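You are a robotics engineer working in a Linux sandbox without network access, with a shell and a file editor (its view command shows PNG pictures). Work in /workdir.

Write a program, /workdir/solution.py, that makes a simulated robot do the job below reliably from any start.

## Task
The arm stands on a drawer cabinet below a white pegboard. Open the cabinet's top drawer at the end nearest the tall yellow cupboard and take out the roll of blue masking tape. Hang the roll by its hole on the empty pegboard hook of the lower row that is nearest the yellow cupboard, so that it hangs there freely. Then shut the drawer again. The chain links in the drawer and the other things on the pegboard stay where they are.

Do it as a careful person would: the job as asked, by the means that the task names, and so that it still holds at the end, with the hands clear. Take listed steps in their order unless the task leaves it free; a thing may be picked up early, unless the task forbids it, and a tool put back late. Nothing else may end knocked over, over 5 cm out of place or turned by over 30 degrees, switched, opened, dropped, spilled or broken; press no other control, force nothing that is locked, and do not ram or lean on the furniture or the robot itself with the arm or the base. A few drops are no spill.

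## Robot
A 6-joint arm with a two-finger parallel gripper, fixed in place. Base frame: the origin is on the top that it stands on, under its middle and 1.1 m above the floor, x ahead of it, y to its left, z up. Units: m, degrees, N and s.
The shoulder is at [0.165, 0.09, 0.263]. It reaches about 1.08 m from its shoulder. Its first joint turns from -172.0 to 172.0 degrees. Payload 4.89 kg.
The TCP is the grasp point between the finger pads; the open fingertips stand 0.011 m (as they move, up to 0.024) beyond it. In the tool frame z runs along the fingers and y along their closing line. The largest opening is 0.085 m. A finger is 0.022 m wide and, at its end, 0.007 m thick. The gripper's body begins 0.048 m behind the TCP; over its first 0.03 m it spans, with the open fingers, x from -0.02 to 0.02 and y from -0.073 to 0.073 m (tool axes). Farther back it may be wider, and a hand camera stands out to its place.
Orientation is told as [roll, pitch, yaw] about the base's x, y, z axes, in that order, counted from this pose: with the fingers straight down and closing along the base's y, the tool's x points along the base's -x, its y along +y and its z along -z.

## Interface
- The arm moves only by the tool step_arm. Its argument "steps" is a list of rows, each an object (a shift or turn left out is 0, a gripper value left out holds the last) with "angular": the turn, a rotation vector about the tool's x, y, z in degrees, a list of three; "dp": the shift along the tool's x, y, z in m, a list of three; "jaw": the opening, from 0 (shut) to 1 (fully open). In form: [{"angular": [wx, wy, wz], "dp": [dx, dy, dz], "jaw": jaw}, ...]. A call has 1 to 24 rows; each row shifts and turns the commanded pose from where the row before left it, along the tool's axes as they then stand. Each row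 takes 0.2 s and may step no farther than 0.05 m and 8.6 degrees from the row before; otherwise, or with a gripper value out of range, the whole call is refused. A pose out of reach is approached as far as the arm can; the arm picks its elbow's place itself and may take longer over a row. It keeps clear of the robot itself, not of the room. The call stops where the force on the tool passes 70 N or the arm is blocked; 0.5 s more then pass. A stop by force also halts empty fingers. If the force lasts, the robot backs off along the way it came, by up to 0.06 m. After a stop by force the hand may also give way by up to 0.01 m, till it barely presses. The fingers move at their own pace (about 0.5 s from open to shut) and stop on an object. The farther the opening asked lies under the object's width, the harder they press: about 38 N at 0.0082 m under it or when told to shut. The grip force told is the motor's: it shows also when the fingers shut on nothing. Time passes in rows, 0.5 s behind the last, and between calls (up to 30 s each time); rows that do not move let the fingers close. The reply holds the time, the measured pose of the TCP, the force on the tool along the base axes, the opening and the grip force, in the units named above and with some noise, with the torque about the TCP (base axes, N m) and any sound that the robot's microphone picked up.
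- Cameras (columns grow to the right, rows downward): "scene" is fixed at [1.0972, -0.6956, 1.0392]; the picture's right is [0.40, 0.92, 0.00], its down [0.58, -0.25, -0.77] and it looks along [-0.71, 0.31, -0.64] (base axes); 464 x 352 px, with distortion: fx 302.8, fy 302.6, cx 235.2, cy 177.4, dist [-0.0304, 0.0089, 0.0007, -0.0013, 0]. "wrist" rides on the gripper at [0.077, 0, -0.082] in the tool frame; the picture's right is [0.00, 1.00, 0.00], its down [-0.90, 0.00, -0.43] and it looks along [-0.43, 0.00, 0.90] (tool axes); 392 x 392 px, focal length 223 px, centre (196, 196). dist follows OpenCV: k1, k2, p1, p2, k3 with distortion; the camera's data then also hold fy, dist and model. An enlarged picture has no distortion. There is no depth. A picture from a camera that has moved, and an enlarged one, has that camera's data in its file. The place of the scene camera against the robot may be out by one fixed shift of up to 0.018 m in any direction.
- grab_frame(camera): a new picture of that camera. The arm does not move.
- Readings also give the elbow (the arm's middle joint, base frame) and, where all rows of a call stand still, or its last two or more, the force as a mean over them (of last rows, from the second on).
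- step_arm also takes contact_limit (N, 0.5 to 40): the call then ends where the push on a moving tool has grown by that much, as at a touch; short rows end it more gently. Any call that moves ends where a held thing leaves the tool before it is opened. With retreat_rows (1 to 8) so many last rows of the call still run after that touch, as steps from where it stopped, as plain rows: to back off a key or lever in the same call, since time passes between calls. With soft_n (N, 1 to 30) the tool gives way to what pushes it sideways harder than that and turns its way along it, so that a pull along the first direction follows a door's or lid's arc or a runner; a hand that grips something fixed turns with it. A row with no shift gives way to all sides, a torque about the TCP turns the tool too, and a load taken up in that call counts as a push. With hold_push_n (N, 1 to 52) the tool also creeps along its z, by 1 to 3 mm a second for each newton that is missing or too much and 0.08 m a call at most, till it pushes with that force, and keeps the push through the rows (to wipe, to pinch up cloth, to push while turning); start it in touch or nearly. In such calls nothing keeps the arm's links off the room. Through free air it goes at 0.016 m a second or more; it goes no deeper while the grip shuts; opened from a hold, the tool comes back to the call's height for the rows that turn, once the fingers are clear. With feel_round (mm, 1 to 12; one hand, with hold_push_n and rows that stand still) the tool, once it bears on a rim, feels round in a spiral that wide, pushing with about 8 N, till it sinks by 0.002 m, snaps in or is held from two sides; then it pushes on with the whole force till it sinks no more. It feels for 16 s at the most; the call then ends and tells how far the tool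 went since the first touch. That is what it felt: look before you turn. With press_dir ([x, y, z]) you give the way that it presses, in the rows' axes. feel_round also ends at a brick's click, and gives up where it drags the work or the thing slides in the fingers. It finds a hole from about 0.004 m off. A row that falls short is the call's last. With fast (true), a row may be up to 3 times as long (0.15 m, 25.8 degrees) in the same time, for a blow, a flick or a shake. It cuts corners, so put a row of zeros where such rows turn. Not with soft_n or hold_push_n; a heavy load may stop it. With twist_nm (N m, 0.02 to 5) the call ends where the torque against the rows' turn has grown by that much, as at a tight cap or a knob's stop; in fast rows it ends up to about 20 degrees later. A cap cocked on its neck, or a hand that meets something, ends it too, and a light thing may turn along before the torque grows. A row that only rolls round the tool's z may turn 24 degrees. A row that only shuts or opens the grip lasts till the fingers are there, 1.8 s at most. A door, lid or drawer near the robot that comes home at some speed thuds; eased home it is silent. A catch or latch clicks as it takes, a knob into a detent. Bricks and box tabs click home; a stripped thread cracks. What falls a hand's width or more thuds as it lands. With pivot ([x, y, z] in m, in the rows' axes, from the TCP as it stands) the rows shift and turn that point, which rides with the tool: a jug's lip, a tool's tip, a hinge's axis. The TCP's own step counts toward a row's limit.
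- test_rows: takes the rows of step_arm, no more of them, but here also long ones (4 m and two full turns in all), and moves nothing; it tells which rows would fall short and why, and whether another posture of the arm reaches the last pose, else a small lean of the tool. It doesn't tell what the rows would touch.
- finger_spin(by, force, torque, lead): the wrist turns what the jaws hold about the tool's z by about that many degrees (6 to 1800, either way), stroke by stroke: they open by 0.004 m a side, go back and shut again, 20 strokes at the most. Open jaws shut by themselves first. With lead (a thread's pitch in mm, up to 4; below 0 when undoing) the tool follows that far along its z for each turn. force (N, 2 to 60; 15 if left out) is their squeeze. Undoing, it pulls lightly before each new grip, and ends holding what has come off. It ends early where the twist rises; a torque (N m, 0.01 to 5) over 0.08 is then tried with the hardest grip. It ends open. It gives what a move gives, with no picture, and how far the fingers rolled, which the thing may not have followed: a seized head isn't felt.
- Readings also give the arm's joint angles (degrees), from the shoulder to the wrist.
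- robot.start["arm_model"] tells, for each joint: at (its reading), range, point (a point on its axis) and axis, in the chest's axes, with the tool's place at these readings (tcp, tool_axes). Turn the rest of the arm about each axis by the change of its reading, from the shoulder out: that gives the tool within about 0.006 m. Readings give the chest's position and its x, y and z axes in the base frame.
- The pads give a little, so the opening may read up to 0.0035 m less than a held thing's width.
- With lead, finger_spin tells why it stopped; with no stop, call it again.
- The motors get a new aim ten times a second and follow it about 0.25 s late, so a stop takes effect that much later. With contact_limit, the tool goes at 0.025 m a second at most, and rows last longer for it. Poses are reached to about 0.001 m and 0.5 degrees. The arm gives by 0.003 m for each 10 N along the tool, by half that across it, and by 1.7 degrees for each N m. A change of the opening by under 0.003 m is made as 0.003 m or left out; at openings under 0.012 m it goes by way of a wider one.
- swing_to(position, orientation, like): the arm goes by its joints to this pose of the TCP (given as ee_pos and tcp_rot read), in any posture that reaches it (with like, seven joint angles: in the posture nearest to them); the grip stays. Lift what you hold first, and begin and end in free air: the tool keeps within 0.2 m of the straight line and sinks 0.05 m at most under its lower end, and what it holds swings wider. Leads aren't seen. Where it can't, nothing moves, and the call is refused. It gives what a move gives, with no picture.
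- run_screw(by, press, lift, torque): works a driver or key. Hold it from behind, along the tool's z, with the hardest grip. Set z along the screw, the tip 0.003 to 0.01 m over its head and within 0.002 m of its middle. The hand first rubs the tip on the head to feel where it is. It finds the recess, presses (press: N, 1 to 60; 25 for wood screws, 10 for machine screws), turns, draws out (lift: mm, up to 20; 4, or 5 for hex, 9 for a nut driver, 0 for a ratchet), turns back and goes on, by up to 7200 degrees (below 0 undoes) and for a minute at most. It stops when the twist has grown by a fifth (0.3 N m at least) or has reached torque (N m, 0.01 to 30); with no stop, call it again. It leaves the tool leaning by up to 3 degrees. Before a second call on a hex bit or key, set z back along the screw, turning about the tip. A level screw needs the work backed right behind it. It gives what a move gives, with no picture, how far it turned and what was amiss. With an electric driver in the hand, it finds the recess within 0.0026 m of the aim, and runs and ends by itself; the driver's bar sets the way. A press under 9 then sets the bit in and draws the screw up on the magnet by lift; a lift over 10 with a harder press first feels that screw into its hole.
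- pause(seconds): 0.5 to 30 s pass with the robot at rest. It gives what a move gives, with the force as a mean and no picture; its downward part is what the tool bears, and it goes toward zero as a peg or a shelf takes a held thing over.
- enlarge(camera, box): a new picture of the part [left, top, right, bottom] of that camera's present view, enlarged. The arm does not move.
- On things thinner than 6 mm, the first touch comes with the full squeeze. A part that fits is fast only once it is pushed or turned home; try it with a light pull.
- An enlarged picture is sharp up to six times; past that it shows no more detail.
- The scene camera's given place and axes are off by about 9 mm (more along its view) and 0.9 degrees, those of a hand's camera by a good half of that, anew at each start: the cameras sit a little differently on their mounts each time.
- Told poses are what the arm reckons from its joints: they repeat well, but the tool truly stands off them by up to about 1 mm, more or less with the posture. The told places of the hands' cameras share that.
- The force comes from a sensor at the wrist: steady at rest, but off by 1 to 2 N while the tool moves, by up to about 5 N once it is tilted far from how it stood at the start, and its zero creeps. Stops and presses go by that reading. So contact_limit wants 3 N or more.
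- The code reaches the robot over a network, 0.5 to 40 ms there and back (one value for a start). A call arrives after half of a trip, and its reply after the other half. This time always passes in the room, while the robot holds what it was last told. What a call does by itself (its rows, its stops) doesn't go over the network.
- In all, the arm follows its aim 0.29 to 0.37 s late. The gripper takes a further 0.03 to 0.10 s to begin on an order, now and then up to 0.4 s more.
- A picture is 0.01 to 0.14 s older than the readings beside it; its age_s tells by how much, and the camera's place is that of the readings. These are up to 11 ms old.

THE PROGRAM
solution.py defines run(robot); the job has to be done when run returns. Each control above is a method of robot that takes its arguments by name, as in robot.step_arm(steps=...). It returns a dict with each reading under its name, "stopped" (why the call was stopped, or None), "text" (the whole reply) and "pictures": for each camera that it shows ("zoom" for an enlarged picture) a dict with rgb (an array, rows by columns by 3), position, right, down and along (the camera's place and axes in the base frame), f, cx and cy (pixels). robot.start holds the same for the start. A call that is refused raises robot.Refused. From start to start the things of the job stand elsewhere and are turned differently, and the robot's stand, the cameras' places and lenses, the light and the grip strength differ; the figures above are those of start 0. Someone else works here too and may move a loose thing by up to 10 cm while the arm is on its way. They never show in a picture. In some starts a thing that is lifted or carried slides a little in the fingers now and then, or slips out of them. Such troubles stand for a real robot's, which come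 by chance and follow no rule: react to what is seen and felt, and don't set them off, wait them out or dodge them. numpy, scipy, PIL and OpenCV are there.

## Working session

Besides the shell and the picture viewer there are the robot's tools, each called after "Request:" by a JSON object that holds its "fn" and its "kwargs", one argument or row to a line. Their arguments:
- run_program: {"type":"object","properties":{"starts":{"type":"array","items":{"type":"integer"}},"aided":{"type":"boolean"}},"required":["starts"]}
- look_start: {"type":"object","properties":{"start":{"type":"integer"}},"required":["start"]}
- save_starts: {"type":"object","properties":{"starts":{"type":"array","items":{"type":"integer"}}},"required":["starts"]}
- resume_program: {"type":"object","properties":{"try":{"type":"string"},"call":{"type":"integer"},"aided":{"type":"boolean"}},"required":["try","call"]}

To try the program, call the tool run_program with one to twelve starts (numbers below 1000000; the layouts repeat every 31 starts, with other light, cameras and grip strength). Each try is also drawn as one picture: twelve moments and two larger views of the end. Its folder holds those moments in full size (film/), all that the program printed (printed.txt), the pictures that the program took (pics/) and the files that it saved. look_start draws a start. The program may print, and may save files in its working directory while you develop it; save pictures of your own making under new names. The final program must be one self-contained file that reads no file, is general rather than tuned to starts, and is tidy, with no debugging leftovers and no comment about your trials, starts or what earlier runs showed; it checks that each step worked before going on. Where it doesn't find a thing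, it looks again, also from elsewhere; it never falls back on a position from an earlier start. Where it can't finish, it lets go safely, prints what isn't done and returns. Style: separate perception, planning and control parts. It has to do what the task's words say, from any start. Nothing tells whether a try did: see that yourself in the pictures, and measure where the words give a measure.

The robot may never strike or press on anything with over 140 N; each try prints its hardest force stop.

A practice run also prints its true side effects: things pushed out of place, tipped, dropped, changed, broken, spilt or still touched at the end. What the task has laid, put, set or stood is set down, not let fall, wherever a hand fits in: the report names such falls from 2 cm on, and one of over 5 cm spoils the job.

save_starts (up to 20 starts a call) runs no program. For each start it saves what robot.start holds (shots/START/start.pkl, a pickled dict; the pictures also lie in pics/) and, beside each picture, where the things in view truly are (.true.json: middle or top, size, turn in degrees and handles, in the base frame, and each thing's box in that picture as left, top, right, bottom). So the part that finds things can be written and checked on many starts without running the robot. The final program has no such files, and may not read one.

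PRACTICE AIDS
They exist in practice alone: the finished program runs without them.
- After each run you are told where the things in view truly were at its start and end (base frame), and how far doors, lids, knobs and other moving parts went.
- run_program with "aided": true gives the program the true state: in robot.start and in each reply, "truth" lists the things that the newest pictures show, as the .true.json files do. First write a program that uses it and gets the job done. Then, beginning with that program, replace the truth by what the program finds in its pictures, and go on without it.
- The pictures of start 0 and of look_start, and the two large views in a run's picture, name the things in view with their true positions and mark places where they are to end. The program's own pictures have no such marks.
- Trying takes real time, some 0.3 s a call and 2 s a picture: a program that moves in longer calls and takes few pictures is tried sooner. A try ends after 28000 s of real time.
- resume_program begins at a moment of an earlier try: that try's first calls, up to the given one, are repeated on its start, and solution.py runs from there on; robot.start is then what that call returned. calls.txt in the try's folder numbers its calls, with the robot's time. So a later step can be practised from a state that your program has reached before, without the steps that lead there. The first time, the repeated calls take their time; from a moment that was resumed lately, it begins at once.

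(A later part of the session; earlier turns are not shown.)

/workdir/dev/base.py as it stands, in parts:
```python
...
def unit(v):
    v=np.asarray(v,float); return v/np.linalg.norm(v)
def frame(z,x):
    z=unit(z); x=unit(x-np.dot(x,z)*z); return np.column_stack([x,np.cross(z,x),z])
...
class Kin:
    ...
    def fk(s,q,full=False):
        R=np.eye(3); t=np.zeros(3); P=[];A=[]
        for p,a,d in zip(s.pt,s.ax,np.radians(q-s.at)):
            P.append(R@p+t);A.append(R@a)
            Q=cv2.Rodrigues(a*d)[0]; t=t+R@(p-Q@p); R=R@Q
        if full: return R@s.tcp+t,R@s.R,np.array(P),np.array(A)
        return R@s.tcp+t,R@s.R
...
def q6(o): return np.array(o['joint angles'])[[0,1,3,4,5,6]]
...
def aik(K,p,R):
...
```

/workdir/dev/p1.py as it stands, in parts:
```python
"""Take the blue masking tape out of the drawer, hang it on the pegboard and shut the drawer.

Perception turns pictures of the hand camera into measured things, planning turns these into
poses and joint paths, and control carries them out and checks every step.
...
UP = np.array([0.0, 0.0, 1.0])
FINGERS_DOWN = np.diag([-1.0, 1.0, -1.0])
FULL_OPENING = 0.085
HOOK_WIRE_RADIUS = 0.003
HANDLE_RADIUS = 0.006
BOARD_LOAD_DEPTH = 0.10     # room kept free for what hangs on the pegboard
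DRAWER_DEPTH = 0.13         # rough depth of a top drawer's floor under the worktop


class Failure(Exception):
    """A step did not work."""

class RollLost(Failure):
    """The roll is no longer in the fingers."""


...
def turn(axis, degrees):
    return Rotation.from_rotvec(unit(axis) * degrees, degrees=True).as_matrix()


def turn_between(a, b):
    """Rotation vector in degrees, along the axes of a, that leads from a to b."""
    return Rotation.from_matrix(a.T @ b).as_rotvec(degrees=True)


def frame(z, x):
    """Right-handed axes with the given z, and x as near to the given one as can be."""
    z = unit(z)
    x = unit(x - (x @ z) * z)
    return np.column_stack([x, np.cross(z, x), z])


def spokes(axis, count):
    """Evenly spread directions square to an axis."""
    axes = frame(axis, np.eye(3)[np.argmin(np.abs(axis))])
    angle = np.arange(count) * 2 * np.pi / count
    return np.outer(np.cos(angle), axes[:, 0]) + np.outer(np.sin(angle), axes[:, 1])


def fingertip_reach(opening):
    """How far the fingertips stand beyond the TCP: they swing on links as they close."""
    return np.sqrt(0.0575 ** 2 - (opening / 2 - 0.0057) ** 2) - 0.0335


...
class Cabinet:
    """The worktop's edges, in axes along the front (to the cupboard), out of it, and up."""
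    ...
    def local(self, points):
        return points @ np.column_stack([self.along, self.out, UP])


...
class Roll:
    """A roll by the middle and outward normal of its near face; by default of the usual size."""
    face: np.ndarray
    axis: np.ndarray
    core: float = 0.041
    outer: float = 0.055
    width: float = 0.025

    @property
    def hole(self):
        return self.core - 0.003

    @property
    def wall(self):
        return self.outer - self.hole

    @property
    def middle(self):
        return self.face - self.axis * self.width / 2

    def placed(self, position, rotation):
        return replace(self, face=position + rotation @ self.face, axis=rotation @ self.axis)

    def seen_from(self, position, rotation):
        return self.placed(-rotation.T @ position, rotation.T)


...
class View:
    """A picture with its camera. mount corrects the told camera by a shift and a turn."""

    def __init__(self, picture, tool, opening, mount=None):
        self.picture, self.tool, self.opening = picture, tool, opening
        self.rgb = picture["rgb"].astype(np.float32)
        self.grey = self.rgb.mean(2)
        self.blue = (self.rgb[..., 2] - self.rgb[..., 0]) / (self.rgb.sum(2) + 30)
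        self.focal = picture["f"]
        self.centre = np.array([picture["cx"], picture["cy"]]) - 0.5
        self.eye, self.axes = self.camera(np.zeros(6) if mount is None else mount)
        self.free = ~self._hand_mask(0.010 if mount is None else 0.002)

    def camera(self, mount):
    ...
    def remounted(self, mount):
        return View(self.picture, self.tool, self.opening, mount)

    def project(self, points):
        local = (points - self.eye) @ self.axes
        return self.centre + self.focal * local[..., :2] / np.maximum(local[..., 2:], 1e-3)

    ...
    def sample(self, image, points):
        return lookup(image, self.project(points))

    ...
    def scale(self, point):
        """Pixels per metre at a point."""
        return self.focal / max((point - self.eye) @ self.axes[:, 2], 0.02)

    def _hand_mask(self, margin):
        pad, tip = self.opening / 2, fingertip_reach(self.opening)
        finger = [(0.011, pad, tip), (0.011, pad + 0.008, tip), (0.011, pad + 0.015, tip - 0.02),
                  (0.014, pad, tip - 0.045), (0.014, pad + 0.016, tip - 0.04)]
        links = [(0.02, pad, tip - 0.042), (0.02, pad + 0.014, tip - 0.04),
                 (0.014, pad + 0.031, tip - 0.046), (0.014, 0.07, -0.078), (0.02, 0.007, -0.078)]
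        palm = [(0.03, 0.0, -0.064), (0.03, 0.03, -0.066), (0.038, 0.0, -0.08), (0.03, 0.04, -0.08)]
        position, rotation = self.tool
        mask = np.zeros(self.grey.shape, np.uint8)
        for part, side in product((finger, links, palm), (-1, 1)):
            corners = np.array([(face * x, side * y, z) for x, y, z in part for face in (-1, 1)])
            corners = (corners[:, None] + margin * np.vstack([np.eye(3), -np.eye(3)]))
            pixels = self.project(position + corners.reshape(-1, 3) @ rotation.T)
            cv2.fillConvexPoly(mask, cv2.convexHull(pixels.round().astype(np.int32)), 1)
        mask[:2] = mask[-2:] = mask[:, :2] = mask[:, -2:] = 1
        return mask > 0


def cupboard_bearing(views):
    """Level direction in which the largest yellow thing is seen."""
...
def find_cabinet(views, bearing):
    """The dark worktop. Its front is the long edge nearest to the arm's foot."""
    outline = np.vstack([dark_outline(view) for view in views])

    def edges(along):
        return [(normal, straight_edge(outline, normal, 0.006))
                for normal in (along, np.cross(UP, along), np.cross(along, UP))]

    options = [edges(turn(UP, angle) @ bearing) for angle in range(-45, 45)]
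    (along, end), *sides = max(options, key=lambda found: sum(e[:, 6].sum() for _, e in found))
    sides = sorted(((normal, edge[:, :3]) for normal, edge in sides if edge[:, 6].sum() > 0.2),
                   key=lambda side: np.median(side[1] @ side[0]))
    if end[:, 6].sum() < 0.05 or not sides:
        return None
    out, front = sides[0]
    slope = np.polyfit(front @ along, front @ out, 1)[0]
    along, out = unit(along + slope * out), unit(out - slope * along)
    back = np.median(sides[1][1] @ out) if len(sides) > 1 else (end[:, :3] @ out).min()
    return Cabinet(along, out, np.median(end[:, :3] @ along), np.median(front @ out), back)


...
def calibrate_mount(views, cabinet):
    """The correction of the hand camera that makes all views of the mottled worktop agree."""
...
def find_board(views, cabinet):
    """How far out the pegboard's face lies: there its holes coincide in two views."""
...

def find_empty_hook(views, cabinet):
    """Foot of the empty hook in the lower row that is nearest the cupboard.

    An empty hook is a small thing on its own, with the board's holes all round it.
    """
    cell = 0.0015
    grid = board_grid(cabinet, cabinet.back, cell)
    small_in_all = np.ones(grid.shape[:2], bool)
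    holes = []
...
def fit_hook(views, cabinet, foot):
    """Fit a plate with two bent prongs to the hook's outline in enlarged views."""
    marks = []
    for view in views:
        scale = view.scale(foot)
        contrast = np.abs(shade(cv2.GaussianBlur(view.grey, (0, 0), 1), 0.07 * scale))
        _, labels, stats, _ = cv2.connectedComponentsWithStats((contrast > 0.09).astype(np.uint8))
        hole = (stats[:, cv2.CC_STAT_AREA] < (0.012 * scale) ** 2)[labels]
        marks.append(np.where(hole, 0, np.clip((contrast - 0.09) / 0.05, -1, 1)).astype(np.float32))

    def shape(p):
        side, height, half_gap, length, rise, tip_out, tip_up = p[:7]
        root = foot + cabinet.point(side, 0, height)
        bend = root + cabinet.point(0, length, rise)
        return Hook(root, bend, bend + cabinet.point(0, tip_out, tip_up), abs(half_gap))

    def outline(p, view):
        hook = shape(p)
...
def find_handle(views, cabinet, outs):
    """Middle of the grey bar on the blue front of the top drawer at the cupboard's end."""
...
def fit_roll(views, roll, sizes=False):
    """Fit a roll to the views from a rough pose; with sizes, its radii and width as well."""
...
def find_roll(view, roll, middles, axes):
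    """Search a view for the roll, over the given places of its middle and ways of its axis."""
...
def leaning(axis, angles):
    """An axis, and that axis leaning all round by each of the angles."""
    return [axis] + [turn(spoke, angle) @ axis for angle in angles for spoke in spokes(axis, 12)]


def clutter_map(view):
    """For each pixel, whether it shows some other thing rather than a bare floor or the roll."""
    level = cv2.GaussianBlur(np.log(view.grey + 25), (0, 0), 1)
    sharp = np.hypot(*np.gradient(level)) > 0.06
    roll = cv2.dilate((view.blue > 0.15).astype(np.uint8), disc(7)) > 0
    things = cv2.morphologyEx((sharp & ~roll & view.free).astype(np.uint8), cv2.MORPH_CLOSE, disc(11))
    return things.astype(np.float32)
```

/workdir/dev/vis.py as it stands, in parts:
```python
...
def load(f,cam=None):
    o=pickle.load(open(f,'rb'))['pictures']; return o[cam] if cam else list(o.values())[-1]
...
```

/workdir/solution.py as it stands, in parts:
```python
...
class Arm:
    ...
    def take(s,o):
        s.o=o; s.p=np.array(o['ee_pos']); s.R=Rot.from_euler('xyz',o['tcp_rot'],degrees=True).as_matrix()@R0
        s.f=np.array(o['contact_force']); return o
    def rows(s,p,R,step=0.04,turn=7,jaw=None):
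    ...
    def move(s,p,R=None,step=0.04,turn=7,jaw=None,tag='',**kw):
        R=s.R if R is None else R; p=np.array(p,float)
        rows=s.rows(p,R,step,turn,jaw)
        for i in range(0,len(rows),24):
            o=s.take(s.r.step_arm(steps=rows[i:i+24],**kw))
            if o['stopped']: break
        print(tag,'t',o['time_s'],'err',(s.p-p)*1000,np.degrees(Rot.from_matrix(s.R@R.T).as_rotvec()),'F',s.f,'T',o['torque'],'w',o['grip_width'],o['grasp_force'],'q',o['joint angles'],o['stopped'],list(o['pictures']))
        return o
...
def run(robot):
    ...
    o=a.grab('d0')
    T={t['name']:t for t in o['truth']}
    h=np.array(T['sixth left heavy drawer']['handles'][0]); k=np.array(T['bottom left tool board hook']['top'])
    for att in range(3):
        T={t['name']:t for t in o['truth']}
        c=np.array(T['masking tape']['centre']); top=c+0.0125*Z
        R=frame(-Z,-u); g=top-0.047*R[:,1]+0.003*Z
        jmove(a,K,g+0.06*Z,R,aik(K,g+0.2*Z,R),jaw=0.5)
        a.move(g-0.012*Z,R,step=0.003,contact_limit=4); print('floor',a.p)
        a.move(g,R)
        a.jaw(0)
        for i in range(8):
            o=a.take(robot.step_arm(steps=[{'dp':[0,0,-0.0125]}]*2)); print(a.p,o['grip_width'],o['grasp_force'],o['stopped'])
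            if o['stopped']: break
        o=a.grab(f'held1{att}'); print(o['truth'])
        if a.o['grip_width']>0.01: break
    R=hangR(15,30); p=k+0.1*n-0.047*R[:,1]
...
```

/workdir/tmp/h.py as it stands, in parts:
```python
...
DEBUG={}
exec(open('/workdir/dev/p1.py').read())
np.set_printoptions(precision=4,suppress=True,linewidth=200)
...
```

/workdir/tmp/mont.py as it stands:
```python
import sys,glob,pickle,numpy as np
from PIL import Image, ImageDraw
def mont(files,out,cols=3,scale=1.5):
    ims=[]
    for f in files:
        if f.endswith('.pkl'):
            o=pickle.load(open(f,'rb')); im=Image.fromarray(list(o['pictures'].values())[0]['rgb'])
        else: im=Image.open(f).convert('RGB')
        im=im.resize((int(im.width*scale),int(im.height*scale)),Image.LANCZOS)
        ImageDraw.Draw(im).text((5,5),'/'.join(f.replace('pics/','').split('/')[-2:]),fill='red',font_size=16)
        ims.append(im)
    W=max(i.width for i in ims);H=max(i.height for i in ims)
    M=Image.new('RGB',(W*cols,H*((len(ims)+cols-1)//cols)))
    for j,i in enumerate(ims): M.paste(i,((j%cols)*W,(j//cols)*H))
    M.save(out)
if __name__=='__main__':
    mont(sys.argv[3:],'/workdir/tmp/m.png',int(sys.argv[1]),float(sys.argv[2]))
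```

View /workdir/tmp/m.png

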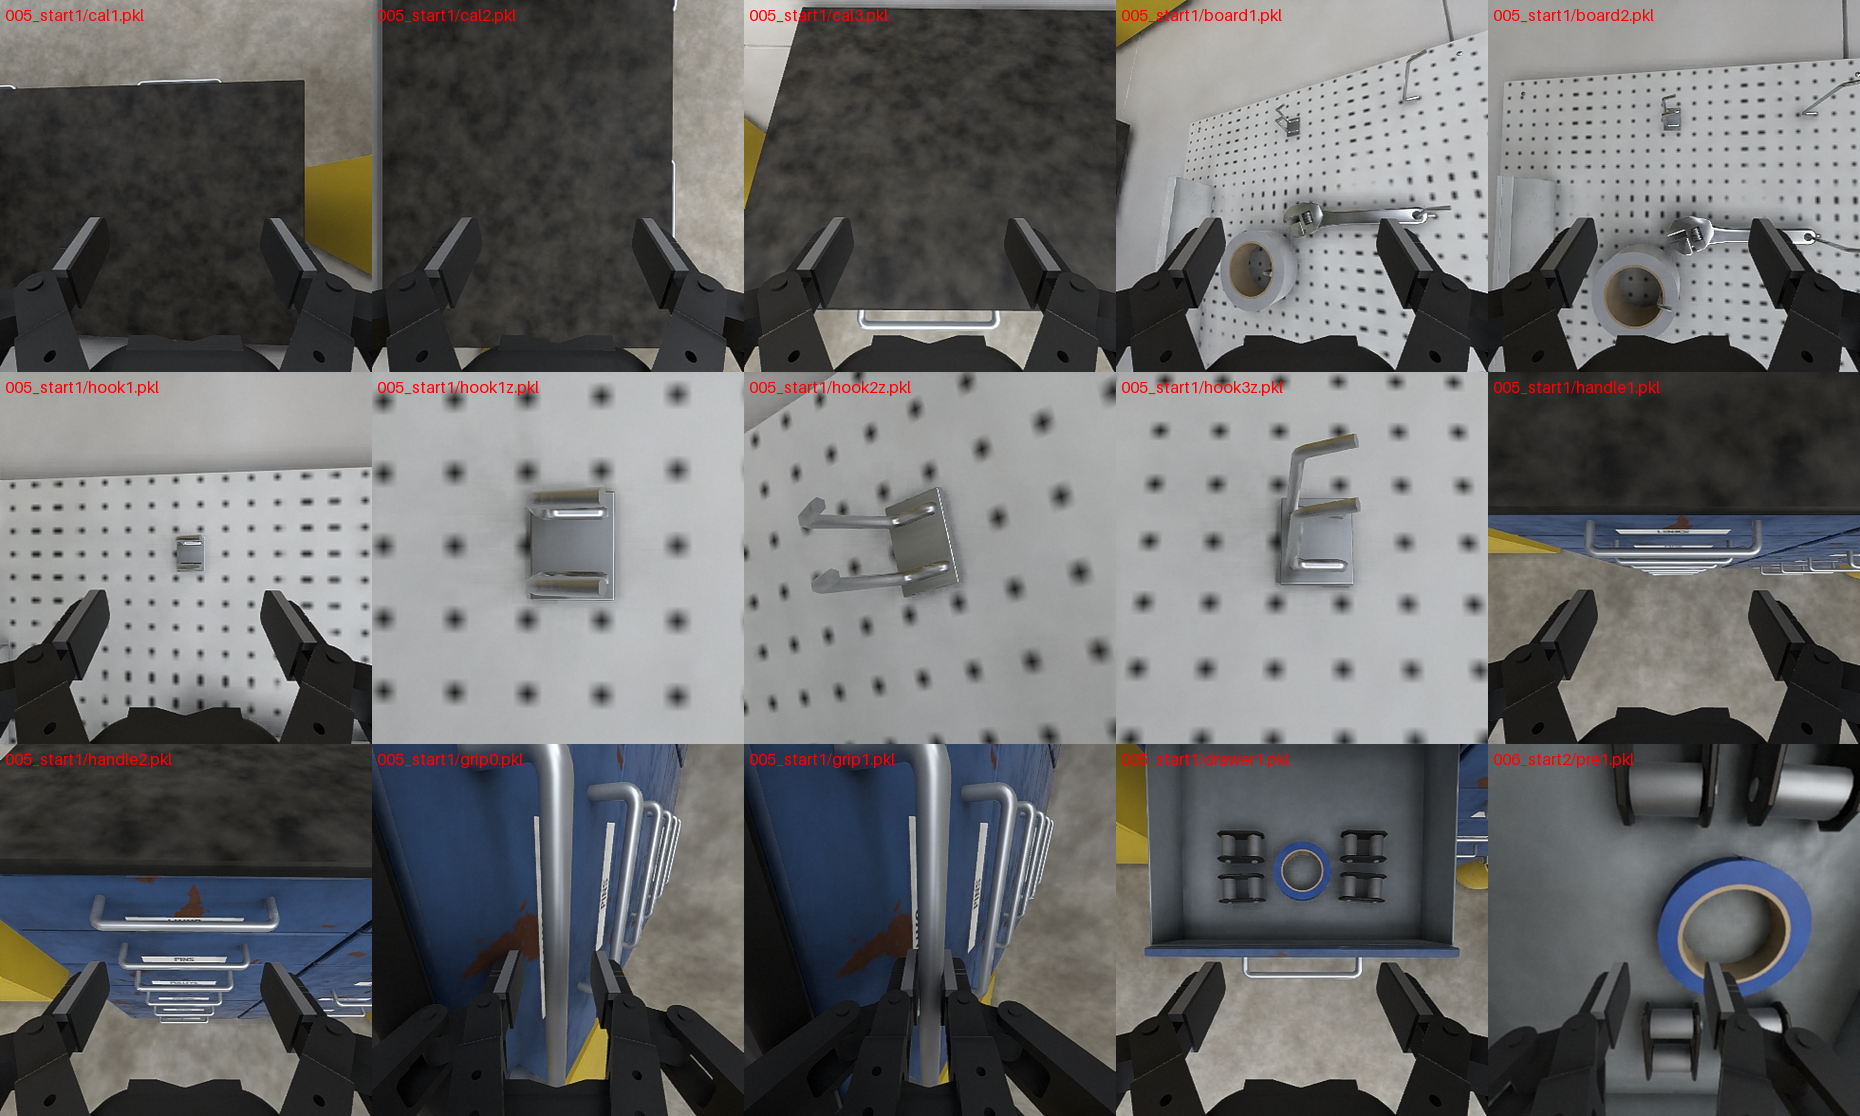

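```bash
cd /workdir && cat > tmp/s1.py <<'E'
exec(open('dev/base.py').read())
n=unit([1,1,0]); u=unit([1,-1,0]);B=np.column_stack([u,n,Z])
import json
for s in range(40):
    o=pickle.load(open(f'shots/{s}/start.pkl','rb'))
    h=np.array(json.load(open(f'shots/{s}/pics/000_scene.true.json'))['things'][0]['handles'][0])@B
    K=Kin(o); p,R,P,A=K.fk(K.at,True)
    print(s,(np.array(o['ee_pos'])@B).round(3),'board',round(h[1]-.5705,3),o['tcp_rot'],q6(o),np.round(o['chest position'],3),np.round(o['chest axes'][0],3), 'w1',(P[3]@B).round(2))
def hangR(yaw,roll,pitch=0):
    y,r,p=np.radians([yaw,roll,pitch])
    z=(-n*np.cos(y)+u*np.sin(y))*np.cos(p)-Z*np.sin(p)
    return frame(z,u*np.cos(r)+Z*np.sin(r))
for hu,bn in [(0.718,-0.376),(0.768,-0.426),(0.768,-0.376)]:
  for out in (0.04,0.11):
    for yaw,roll,pitch in [(0,0,0),(4,0,0),(4,30,0),(4,-30,0),(4,-70,0),(4,0,3),(0,0,4)]:
        R=hangR(yaw,roll,pitch); p=B@[hu,bn+out,0.60]-0.047*R[:,1]; q=aik(K,p,R); P=K.fk(q,True)[2]
        print(hu,bn,out,(yaw,roll,pitch),q.round(0),(P[3]@B-[hu,bn,0]).round(3))
E
python3 tmp/s1.py
```

```text
0 [0.357 0.152 0.734] board -0.376 [0.0, 0.0, 0.1] [-49.5  -7.6  49.4  41.8  90.  -49.6] [0.    0.    0.263] [1. 0. 0.] w1 [0.25 0.03 0.98]
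1 [0.385 0.043 0.692] board -0.426 [0.0, 0.0, 0.0] [-67.8 -11.2  60.9  49.6  90.  -67.8] [-0.     0.     0.263] [1. 0. 0.] w1 [ 0.24 -0.03  0.93]
2 [ 0.419 -0.223  0.691] board -0.376 [0.1, 0.0, 0.1] [-97.1   4.9  46.1  50.9  90.  -97.2] [0.    0.    0.263] [1. 0. 0.] w1 [ 0.26 -0.22  0.93]
3 [0.309 0.234 0.691] board -0.376 [0.0, 0.0, 0.0] [-33.3 -13.1  62.2  49.1  90.  -33.3] [-0.    -0.     0.263] [1. 0. 0.] w1 [0.24 0.09 0.93]
4 [0.282 0.267 0.691] board -0.426 [0.0, 0.0, 0.0] [-25.9 -13.1  62.2  49.1  90.  -25.9] [ 0.    -0.     0.263] [1. 0. 0.] w1 [0.23 0.11 0.93]
5 [0.338 0.191 0.692] board -0.377 [0.0, 0.0, 0.0] [-42.2 -12.8  62.   49.2  90.  -42.2] [-0.    -0.     0.263] [1. 0. 0.] w1 [0.24 0.06 0.93]
6 [0.323 0.216 0.692] board -0.376 [0.0, 0.0, 0.0] [-37.2 -13.   62.1  49.1  90.  -37.2] [ 0.    -0.     0.263] [1. 0. 0.] w1 [0.24 0.08 0.93]
7 [0.383 0.063 0.714] board -0.426 [0.0, 0.0, 0.0] [-64.7  -9.1  54.8  45.7  90.  -64.7] [ 0.    -0.     0.263] [1. 0. 0.] w1 [ 0.25 -0.02  0.96]
8 [0.383 0.061 0.73 ] board -0.376 [0.0, 0.0, 0.0] [-65.   -7.1  50.1  42.9  90.  -65. ] [0.    0.    0.263] [1. 0. 0.] w1 [ 0.25 -0.02  0.97]
9 [0.287 0.387 0.533] board -0.376 [0.1, -0.1, 0.0] [ -8.9 -10.8  86.9  76.1  89.9  -8.9] [ 0.    -0.     0.263] [1. 0. 0.] w1 [0.28 0.23 0.77]
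10 [ 0.383 -0.061  0.752] board -0.426 [0.0, 0.1, 0.0] [-83.9  -2.1  40.8  38.7  90.1 -83.9] [ 0.    -0.     0.263] [1. 0. 0.] w1 [ 0.23 -0.1   0.99]
11 [0.474 0.008 0.692] board -0.377 [0.0, 0.0, 0.0] [-67.6   0.9  50.3  51.2  90.  -67.6] [0.    0.    0.263] [1. 0. 0.] w1 [ 0.33 -0.07  0.93]
12 [0.353 0.162 0.726] board -0.376 [0.0, 0.0, 0.0] [-47.8  -8.8  52.2  43.4  90.  -47.8] [-0.     0.     0.263] [1. 0. 0.] w1 [0.25 0.04 0.97]
13 [0.312 0.23  0.721] board -0.426 [0.1, 0.0, 0.1] [-34.3  -9.8  53.9  44.   89.9 -34.3] [-0.     0.     0.263] [1. 0. 0.] w1 [0.24 0.09 0.96]
14 [0.376 0.097 0.718] board -0.376 [0.0, -0.1, 0.0] [-59.2  -9.1  54.1  45.   89.9 -59.1] [-0.     0.     0.263] [1. 0. 0.] w1 [ 0.25 -0.    0.96]
15 [0.398 0.178 0.692] board -0.376 [0.0, 0.0, 0.0] [-44.8  -6.4  57.   50.7  90.  -44.8] [-0.    -0.     0.263] [1. 0. 0.] w1 [0.3  0.05 0.93]
16 [0.336 0.193 0.692] board -0.426 [-0.1, 0.0, 0.0] [-41.7 -12.8  62.   49.2  90.  -41.7] [ 0.    -0.     0.263] [1. 0. 0.] w1 [0.24 0.06 0.93]
17 [0.381 0.076 0.691] board -0.376 [0.1, 0.0, 0.0] [-62.7 -11.6  61.2  49.5  89.9 -62.7] [-0.     0.     0.263] [1. 0. 0.] w1 [ 0.25 -0.02  0.93]
18 [0.262 0.286 0.721] board -0.376 [0.0, 0.0, 0.0] [-21.2 -10.1  54.3  44.2  90.  -21.2] [-0.    -0.     0.263] [1. 0. 0.] w1 [0.22 0.13 0.96]
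19 [ 0.447 -0.337  0.692] board -0.426 [0.0, 0.0, 0.0] [-102.1   22.5   22.3   44.8   90.  -102.1] [-0.    -0.     0.263] [1. 0. 0.] w1 [ 0.29 -0.32  0.93]
20 [0.372 0.108 0.692] board -0.376 [-0.1, 0.1, 0.1] [-57.1 -12.1  61.4  49.4  90.1 -57.2] [-0.    -0.     0.263] [1. 0. 0.] w1 [0.25 0.01 0.93]
21 [0.251 0.295 0.692] board -0.376 [0.0, 0.0, 0.0] [-18.7 -13.2  62.2  49.   90.  -18.7] [ 0.    -0.     0.263] [1. 0. 0.] w1 [0.22 0.14 0.93]
22 [ 0.384 -0.054  0.692] board -0.426 [-0.1, 0.0, 0.0] [-82.9  -9.7  59.6  50.   90.  -82.9] [-0.     0.     0.263] [1. 0. 0.] w1 [ 0.23 -0.09  0.93]
23 [0.257 0.29  0.692] board -0.376 [0.1, -0.1, 0.1] [-20.1 -13.2  62.3  49.1  89.9 -20.2] [ 0.    -0.     0.263] [1. 0. 0.] w1 [0.22 0.13 0.93]
24 [0.373 0.104 0.727] board -0.376 [0.1, 0.0, -0.1] [-57.9  -8.1  51.4  43.2  89.9 -57.7] [-0.     0.     0.263] [1. 0. 0.] w1 [0.25 0.   0.97]
25 [ 0.45  -0.154  0.692] board -0.426 [0.0, -0.2, 0.0] [-88.    3.6  47.5  51.1  89.8 -88. ] [ 0.    -0.     0.263] [1. 0. 0.] w1 [ 0.29 -0.18  0.93]
26 [ 0.41  -0.237  0.692] board -0.376 [0.0, 0.0, 0.0] [-99.1   5.2  45.6  50.8  90.  -99.1] [0.    0.    0.263] [1. 0. 0.] w1 [ 0.25 -0.23  0.93]
27 [0.294 0.253 0.728] board -0.426 [0.0, -0.1, 0.0] [-29.1  -9.2  52.2  43.   90.  -29.2] [-0.     0.     0.263] [1. 0. 0.] w1 [0.23 0.1  0.97]
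28 [0.301 0.321 0.692] board -0.376 [0.0, -0.2, 0.1] [-18.6  -6.5  57.1  50.8  89.9 -18.6] [0.    0.    0.263] [1. 0. 0.] w1 [0.27 0.16 0.93]
29 [0.385 0.047 0.716] board -0.376 [0.0, 0.0, 0.0] [-67.2  -8.6  54.1  45.4  90.  -67.2] [ 0.    -0.     0.263] [1. 0. 0.] w1 [ 0.24 -0.03  0.96]
30 [0.238 0.306 0.692] board -0.377 [-0.1, 0.0, -0.1] [-15.6 -13.1  62.1  49.1  90.1 -15.5] [ 0.    -0.     0.263] [1. 0. 0.] w1 [0.21 0.15 0.93]
31 [0.388 0.017 0.715] board -0.376 [0.0, 0.0, 0.0] [-72.   -8.4  54.3  45.9  90.  -72. ] [ 0.    -0.     0.263] [1. 0. 0.] w1 [ 0.24 -0.05  0.96]
32 [0.268 0.281 0.692] board -0.426 [0.0, -0.1, 0.0] [-22.5 -13.2  62.3  49.1  90.  -22.5] [-0.    -0.     0.263] [1. 0. 0.] w1 [0.22 0.12 0.93]
33 [ 0.412 -0.235  0.691] board -0.376 [0.1, -0.1, 0.0] [-98.7   5.2  45.7  50.8  89.9 -98.7] [-0.     0.     0.263] [1. 0. 0.] w1 [ 0.25 -0.23  0.93]
34 [0.343 0.181 0.737] board -0.376 [0.0, 0.0, 0.0] [-44.1  -7.4  48.6  41.2  90.  -44.1] [0.    0.    0.263] [1. 0. 0.] w1 [0.25 0.05 0.98]
35 [ 0.453 -0.14   0.692] board -0.426 [0.0, 0.0, 0.1] [-86.2   3.3  47.8  51.1  90.  -86.3] [0.    0.    0.263] [1. 0. 0.] w1 [ 0.29 -0.17  0.93]
36 [ 0.464 -0.149  0.692] board -0.376 [-0.1, 0.0, 0.0] [-86.3   5.2  45.6  50.9  90.  -86.3] [ 0.    -0.     0.263] [1. 0. 0.] w1 [ 0.3  -0.18  0.93]
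37 [0.245 0.301 0.692] board -0.376 [0.0, 0.0, 0.0] [-17.1 -13.1  62.2  49.   90.  -17.1] [0.    0.    0.263] [1. 0. 0.] w1 [0.22 0.14 0.93]
38 [0.308 0.357 0.532] board -0.426 [0.0, -0.1, 0.1] [-14.1 -12.4  88.1  75.8  90.  -14.2] [-0.    -0.     0.263] [1. 0. 0.] w1 [0.29 0.2  0.77]
39 [0.307 0.238 0.692] board -0.376 [0.0, 0.0, 0.0] [-32.6 -13.1  62.1  49.1  90.  -32.6] [ 0.    -0.     0.263] [1. 0. 0.] w1 [0.24 0.09 0.93]
0.718 -0.376 0.04 (0, 0, 0) [-68.  45.  62. 196. 157.  90.] [-0.049  0.165  0.453]
0.718 -0.376 0.04 (4, 0, 0) [-68.  43.  66. 198. 153.  90.] [-0.067  0.165  0.453]
0.718 -0.376 0.04 (4, 30, 0) [-67.  46.  59. 195. 154. 120.] [-0.042  0.166  0.459]
0.718 -0.376 0.04 (4, -30, 0) [-69.  39.  71. 200. 152.  60.] [-0.093  0.164  0.459]
0.718 -0.376 0.04 (4, -70, 0) [-70.  35.  74. 199. 151.  20.] [-0.115  0.163  0.484]
0.718 -0.376 0.04 (4, 0, 3) [-68.  40.  68. 191. 153.  96.] [-0.077  0.171  0.466]
0.718 -0.376 0.04 (0, 0, 4) [-67.  41.  65. 186. 157. 100.] [-0.065  0.174  0.472]
0.718 -0.376 0.11 (0, 0, 0) [-62.  43.  64. 198. 163.  90.] [-0.037  0.231  0.453]
0.718 -0.376 0.11 (4, 0, 0) [-62.  41.  68. 199. 159.  90.] [-0.055  0.23   0.453]
0.718 -0.376 0.11 (4, 30, 0) [-62.  44.  62. 196. 159. 120.] [-0.03   0.231  0.459]
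0.718 -0.376 0.11 (4, -30, 0) [-63.  38.  74. 201. 158.  60.] [-0.08   0.229  0.459]
0.718 -0.376 0.11 (4, -70, 0) [-64.  34.  76. 200. 157.  20.] [-0.102  0.228  0.484]
0.718 -0.376 0.11 (4, 0, 3) [-62.  38.  71. 191. 158.  98.] [-0.068  0.237  0.467]
0.718 -0.376 0.11 (0, 0, 4) [-62.  39.  69. 184. 163. 103.] [-0.059  0.24   0.473]
0.768 -0.426 0.04 (0, 0, 0) [-70.  55.  43. 188. 155.  90.] [-0.053  0.167  0.453]
0.768 -0.426 0.04 (4, 0, 0) [-70.  52.  48. 191. 151.  90.] [-0.071  0.167  0.453]
0.768 -0.426 0.04 (4, 30, 0) [-69.  56.  40. 186. 152. 120.] [-0.046  0.167  0.459]
0.768 -0.426 0.04 (4, -30, 0) [-71.  48.  55. 193. 150.  60.] [-0.097  0.166  0.459]
0.768 -0.426 0.04 (4, -70, 0) [-72.  44.  58. 192. 149.  20.] [-0.119  0.165  0.484]
0.768 -0.426 0.04 (4, 0, 3) [-70.  50.  51. 184. 151.  96.] [-0.081  0.173  0.466]
0.768 -0.426 0.04 (0, 0, 4) [-70.  51.  47. 179. 155.  99.] [-0.068  0.176  0.471]
0.768 -0.426 0.11 (0, 0, 0) [-65.  52.  48. 190. 160.  90.] [-0.043  0.232  0.453]
0.768 -0.426 0.11 (4, 0, 0) [-65.  49.  53. 193. 156.  90.] [-0.061  0.232  0.453]
0.768 -0.426 0.11 (4, 30, 0) [-64.  53.  45. 188. 157. 120.] [-0.036  0.233  0.459]
0.768 -0.426 0.11 (4, -30, 0) [-66.  46.  59. 195. 155.  60.] [-0.086  0.231  0.459]
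0.768 -0.426 0.11 (4, -70, 0) [-67.  42.  63. 194. 154.  20.] [-0.108  0.23   0.484]
0.768 -0.426 0.11 (4, 0, 3) [-65.  47.  56. 185. 156.  97.] [-0.072  0.239  0.467]
0.768 -0.426 0.11 (0, 0, 4) [-64.  48.  53. 179. 160. 101.] [-0.062  0.242  0.472]
0.768 -0.376 0.04 (0, 0, 0) [-66.  53.  47. 190. 159.  90.] [-0.046  0.163  0.453]
0.768 -0.376 0.04 (4, 0, 0) [-67.  50.  52. 192. 154.  90.] [-0.064  0.163  0.453]
0.768 -0.376 0.04 (4, 30, 0) [-66.  54.  44. 188. 155. 120.] [-0.039  0.164  0.459]
0.768 -0.376 0.04 (4, -30, 0) [-67.  46.  58. 194. 154.  60.] [-0.089  0.162  0.459]
0.768 -0.376 0.04 (4, -70, 0) [-68.  42.  62. 194. 153.  20.] [-0.111  0.162  0.484]
0.768 -0.376 0.04 (4, 0, 3) [-66.  48.  55. 185. 154.  96.] [-0.075  0.17   0.466]
0.768 -0.376 0.04 (0, 0, 4) [-66.  49.  51. 179. 159. 100.] [-0.063  0.173  0.472]
0.768 -0.376 0.11 (0, 0, 0) [-61.  51.  50. 191. 164.  90.] [-0.035  0.23   0.453]
0.768 -0.376 0.11 (4, 0, 0) [-61.  48.  55. 194. 160.  90.] [-0.052  0.229  0.453]
0.768 -0.376 0.11 (4, 30, 0) [-61.  52.  47. 189. 160. 120.] [-0.028  0.231  0.459]
0.768 -0.376 0.11 (4, -30, 0) [-62.  45.  61. 196. 159.  60.] [-0.077  0.228  0.459]
0.768 -0.376 0.11 (4, -70, 0) [-63.  41.  65. 195. 158.  20.] [-0.099  0.227  0.484]
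0.768 -0.376 0.11 (4, 0, 3) [-61.  46.  58. 185. 160.  98.] [-0.067  0.236  0.467]
0.768 -0.376 0.11 (0, 0, 4) [-61.  46.  56. 178. 164. 104.] [-0.058  0.239  0.473]
```

```bash
cd /workdir && python3 tmp/mont.py 4 1 shots/{9,38,19,30}/pics/000_wrist.png shots/{9,38,19,30}/pics/000_scene.png
```

```text
(no output)
```

View /workdir/tmp/m.png

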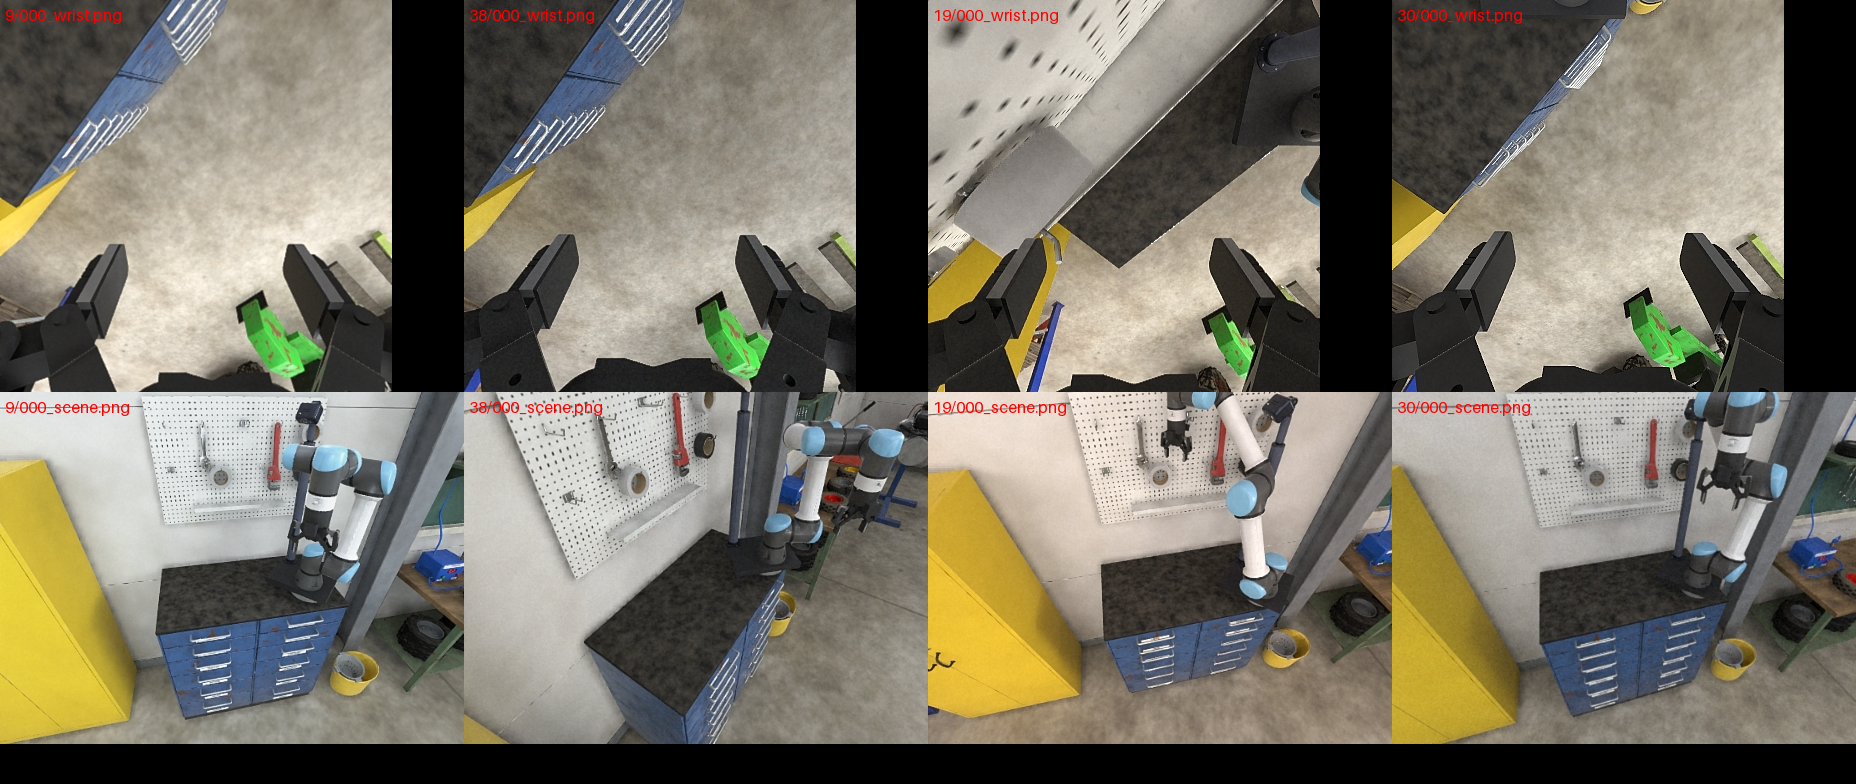

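```bash
cd /workdir && python3 - <<'E'
s=open('dev/p1.py').read()
def rep(a,b):
    global s
    assert s.count(a)==1,(a,s.count(a)); s=s.replace(a,b)
rep('''BOARD_LOAD_DEPTH = 0.10     # room kept free for what hangs on the pegboard
''','''FOOT_RADIUS = 0.2           # the worktop reaches at least this far behind the arm's foot
BOARD_LOAD_DEPTH = 0.10     # room kept free for what hangs on the pegboard
''')
rep('''    core: float = 0.041
    outer: float = 0.055
''','''    core: float = 0.0415
    outer: float = 0.056
''')
rep("return self.core - 0.003","return self.core - 0.0035")
rep('''    """A picture with its camera. mount corrects the told camera by a shift and a turn."""

    def __init__(self, picture, tool, opening, mount=None):''','''    """A picture with its camera. mount corrects the told camera by a shift and a turn."""

    def __init__(self, picture, tool=None, opening=FULL_OPENING, mount=None):''')
rep('''        self.free = ~self._hand_mask(0.010 if mount is None else 0.002)
''','''        self.free = np.pad(np.ones(np.subtract(self.grey.shape, 4), bool), 2)
        if tool is not None:
            self.free &= ~self._hand_mask(0.010 if mount is None else 0.002)
''')
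rep('''        mask[:2] = mask[-2:] = mask[:, :2] = mask[:, -2:] = 1
''','')
rep("palm = [(0.03, 0.0, -0.064), (0.03, 0.03, -0.066), (0.038, 0.0, -0.08), (0.03, 0.04, -0.08)]","palm = [(0.031, 0, -0.059), (0.031, 0.03, -0.061), (0.038, 0, -0.08), (0.03, 0.04, -0.08)]")
rep('''    back = np.median(sides[1][1] @ out) if len(sides) > 1 else (end[:, :3] @ out).min()
    return Cabinet(along, out, np.median(end[:, :3] @ along), np.median(front @ out), back)
''','''    front = np.median(front @ out)
    back = np.median(sides[1][1] @ out) if len(sides) > 1 else (end[:, :3] @ out).min()
    if len(sides) == 1 and front > 1.4 * FOOT_RADIUS:
        return None
    return Cabinet(along, out, np.median(end[:, :3] @ along), front, min(back, -FOOT_RADIUS))
''')
rep('''        marks.append(np.where(hole, 0, np.clip((contrast - 0.09) / 0.05, -1, 1)).astype(np.float32))
''','''        plate = view.project(foot + 0.008 * spokes(cabinet.out, 12)).round().astype(int)
        columns, rows = np.clip(plate, 0, len(labels) - 1).T
        other = (labels > 0) & ~np.isin(labels, labels[rows, columns]) & at_border(labels)
        marks.append(np.where(hole | other, 0, np.clip((contrast - 0.09) / 0.05, -1, 1)))
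''')
rep('''def find_empty_hook(''','''def at_border(labels):
    """The pixels of all regions that reach the picture's border."""
    return np.isin(labels, np.r_[labels[0], labels[-1], labels[:, 0], labels[:, -1]])


def find_empty_hook(''')
open('dev/p1.py','w').write(s)
E
cat > dev/p2.py <<'E'


# ---------------------------------------------------------------------------------------------
# Planning
# ---------------------------------------------------------------------------------------------

@dataclass
class Scene:
    """What has been found so far."""
    cabinet: Cabinet = None
    hook: Hook = None
    handle: np.ndarray = None   # the middle of the bar while the drawer is shut
    travel: float = 0.0         # how far the drawer is open
    held: Roll = None           # the roll in the fingers, in the tool's axes


class Kinematics:
    """The six turning joints of the arm, from the model that the robot tells."""

    JOINTS = [0, 1, 3, 4, 5, 6]

    def __init__(self, start):
        model, chest = start["arm_model"], np.array(start["chest position"])
        self.told_at, self.limits, points, axes = (
            np.array(model[key], float)[self.JOINTS] for key in ("at", "range", "point", "axis"))
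        self.points, self.axes = chest + points, unit(axes)
        self.tcp = chest + model["tcp"]
        self.tool_axes = Rotation.from_matrix(np.transpose(model["tool_axes"])).as_matrix()

    def forward(self, joints):
        """The TCP's pose, and a point on each joint's axis."""
        turns = Rotation.from_rotvec(self.axes * (joints - self.told_at)[:, None], degrees=True)
        shift, rotation, points = np.zeros(3), np.eye(3), []
        for point, turned in zip(self.points, turns.as_matrix()):
            points.append(shift + rotation @ point)
            shift, rotation = shift + rotation @ (point - turned @ point), rotation @ turned
        return (shift + rotation @ self.tcp, rotation @ self.tool_axes), np.array(points)

    def inverse(self, pose):
        """Joint angles for a pose, with the elbow up; None if it is out of reach."""
        position, (x, _, z) = pose[0], pose[1].T
        upper, fore = np.linalg.norm(np.cross(np.diff(self.points[1:4], axis=0), self.axes[1]), axis=1)
        aside = (self.points[4] - self.points[0]) @ self.axes[1]
        across, hand = np.abs(self.axes[4:] @ (self.tcp - self.points[4]))
        wrist = position - hand * z - self.points[0]
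        if np.hypot(*wrist[:2]) <= abs(aside):
            return None
        base = np.arctan2(wrist[1], wrist[0]) - np.arcsin(aside / np.hypot(*wrist[:2]))
        ahead = np.array([np.cos(base), np.sin(base), 0])
        pitch = np.arctan2(-z @ ahead, -z[2])
        link = np.cos(pitch) * ahead - np.sin(pitch) * UP
        reach, height = np.array([ahead, UP]) @ (wrist - across * link)
        cosine = (reach ** 2 + height ** 2 - upper ** 2 - fore ** 2) / (2 * upper * fore)
        if abs(cosine) > 1:
            return None
        elbow = np.arccos(cosine)
        shoulder = np.arctan2(reach, height) - np.arctan2(fore * np.sin(elbow), upper + fore * cosine)
        joints = np.degrees([base, shoulder, elbow, shoulder + elbow - pitch,
                             np.arccos(np.clip(z @ np.cross(UP, ahead), -1, 1)),
                             np.arctan2(x @ np.cross(link, z), -x @ link)])
        return self.limits[:, 0] + (joints - self.limits[:, 0]) % 360


def hand_spheres(opening, held):
    """Centres and radii of spheres round the hand, its camera and its load, in the tool's axes."""
    spheres = [(0, 0, -0.10, 0.045), (0, 0, -0.14, 0.045), (0.077, 0, -0.092, 0.034)]
    for side in (-1, 1):
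        spheres += [(0, side * (opening / 2 + 0.004), fingertip_reach(opening) - 0.01, 0.013),
                    (0, side * (opening / 2 + 0.008), -0.02, 0.018), (0, side * 0.045, -0.062, 0.028)]
    if held:
        spheres += [(*(held.middle + held.core * spoke), 0.02) for spoke in spokes(held.axis, 12)]
    spheres = np.array(spheres)
    return spheres[:, :3], spheres[:, 3]


class Planner:
    """Chooses poses and paths that the arm can take and that keep it off the room."""

    def __init__(self, start, scene):
        self.kinematics, self.scene = Kinematics(start), scene
        position, rotation = pose_of(start)
        camera = View(start["pictures"]["wrist"])
        self.eye, self.eye_axes = rotation.T @ (camera.eye - position), rotation.T @ camera.axes

    def obstacles(self, at_hook):
        """Boxes by their lowest and highest corner, in the cabinet's axes."""
        scene, far = self.scene, 9.0
        end, front, back = scene.cabinet.end, scene.cabinet.front, scene.cabinet.back
        low, load = (-far, -far, -far), back + BOARD_LOAD_DEPTH
        boxes = [(low, (end, front, 0)), (low, (end, front + 0.05, -DRAWER_DEPTH - 0.03)),
                 (low, (far, back, far)), ((end + 0.1, -far, -far), (far, far, far))]
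        if at_hook:
            along, _, up = scene.cabinet.local(scene.hook.root)
            boxes += [((-far, -far, 0.3), (along - 0.09, load, far)),
                      ((-far, -far, up + 0.12), (far, load, far))]
        else:
            boxes += [((-far, -far, 0.3), (far, load, far))]
        if scene.travel > 0.05:
            side, face = 2 * scene.handle @ scene.cabinet.along - end, front + scene.travel
            boxes += [((side, face - 0.025, -far), (end, face, -0.02)),
                      ((side, front, -far), (side + 0.025, face, -0.02)),
                      ((end - 0.025, front, -far), (end, face, -0.02))]
        return np.array(boxes)

    def clearance(self, joints, opening, at_hook=False):
        """The least gap between the arm and the room, or between the hand and the forearm."""
        (position, rotation), points = self.kinematics.forward(joints)
        hand, hand_radii = hand_spheres(opening, None if at_hook else self.scene.held)
        hand = position + hand @ rotation.T
        forearm = np.linspace(points[2], points[3], 14)
        wrist = [points[3], points[4], points[5] - 0.1 * rotation[:, 2]]
        own = np.linalg.norm(hand[:, None] - forearm, axis=2).min(1) - hand_radii - 0.03
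        if at_hook:
            hand, hand_radii = hand[hand_radii > 0.02], hand_radii[hand_radii > 0.02]
        centres = self.scene.cabinet.local(np.vstack([hand, forearm, wrist]))[:, None]
        radii = np.r_[hand_radii, 0.075, np.full(13, 0.045), np.full(3, 0.06)]
        low, high = np.swapaxes(self.obstacles(at_hook), 0, 1)
        room = np.linalg.norm(centres - np.clip(centres, low, high), axis=2).min(1) - radii
        return min(own.min(), room.min())

    def choose(self, what, options, opening, at_hook=False):
        """Of (cost, pose) options the cheapest, counting strained joints and small gaps too."""
        low, high = self.kinematics.limits.T
        best, chosen = np.inf, None
        for cost, pose in sorted(options, key=lambda option: option[0]):
            joints = self.kinematics.inverse(pose) if cost < best else None
            if joints is None:
                continue
            slack = min(np.min(joints - low), np.min(high - joints), joints[2] - 15)
            gap = self.clearance(joints, opening, at_hook)
            cost += max(0, 15 - slack) / 5 + max(0, 0.025 - gap) / 0.01
            if slack > 6 and gap > 0.003 and cost < best:
                best, chosen = cost, pose
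        if chosen is None:
            raise Failure(f"the arm has no free pose to {what}")
        DEBUG['log']('choose', what, round(best, 2), self.kinematics.inverse(chosen).round(), round(self.clearance(self.kinematics.inverse(chosen), opening, at_hook), 3))  # DEV
        return chosen

    def resting_pose(self):
        cabinet = self.scene.cabinet
        return cabinet.point(cabinet.end - 0.3, cabinet.front - 0.05, 0.3), frame(-UP, -cabinet.along)

    def route(self, joints, pose, opening):
        """Poses along a free path of the joints to a pose: direct, or by one or two stops."""
        goal = self.kinematics.inverse(pose)
        needed = min(0.02, self.clearance(joints, opening), self.clearance(goal, opening)) - 0.003
        stops = [(position + 0.1 * way, rotation)
                 for position, rotation in (self.kinematics.forward(joints)[0], pose)
                 for way in (UP, self.scene.cabinet.out)]
        stops = [self.kinematics.inverse(stop) for stop in (*stops[:2], self.resting_pose(), *stops[2:])]
        stops = [stop for stop in stops
                 if stop is not None and (stop < self.kinematics.limits[:, 1] - 4).all()]
        routes = [np.array([joints, *by, goal]) for count in range(3) for by in combinations(stops, count)]
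        for route in sorted(routes, key=lambda r: np.linalg.norm(np.diff(r, axis=0), axis=1).sum()):
            legs = list(zip(route, route[1:]))
            if all(self.clearance(between, opening) > needed
                   for leg in legs for between in np.linspace(*leg, 25)):
                if len(legs) > 1: DEBUG['log']('route', route.round())  # DEV
                return [step for leg in legs for step in self.leg_poses(*leg)][:-1] + [pose]
        raise Failure("the arm has no free path")

    def leg_poses(self, start, end):
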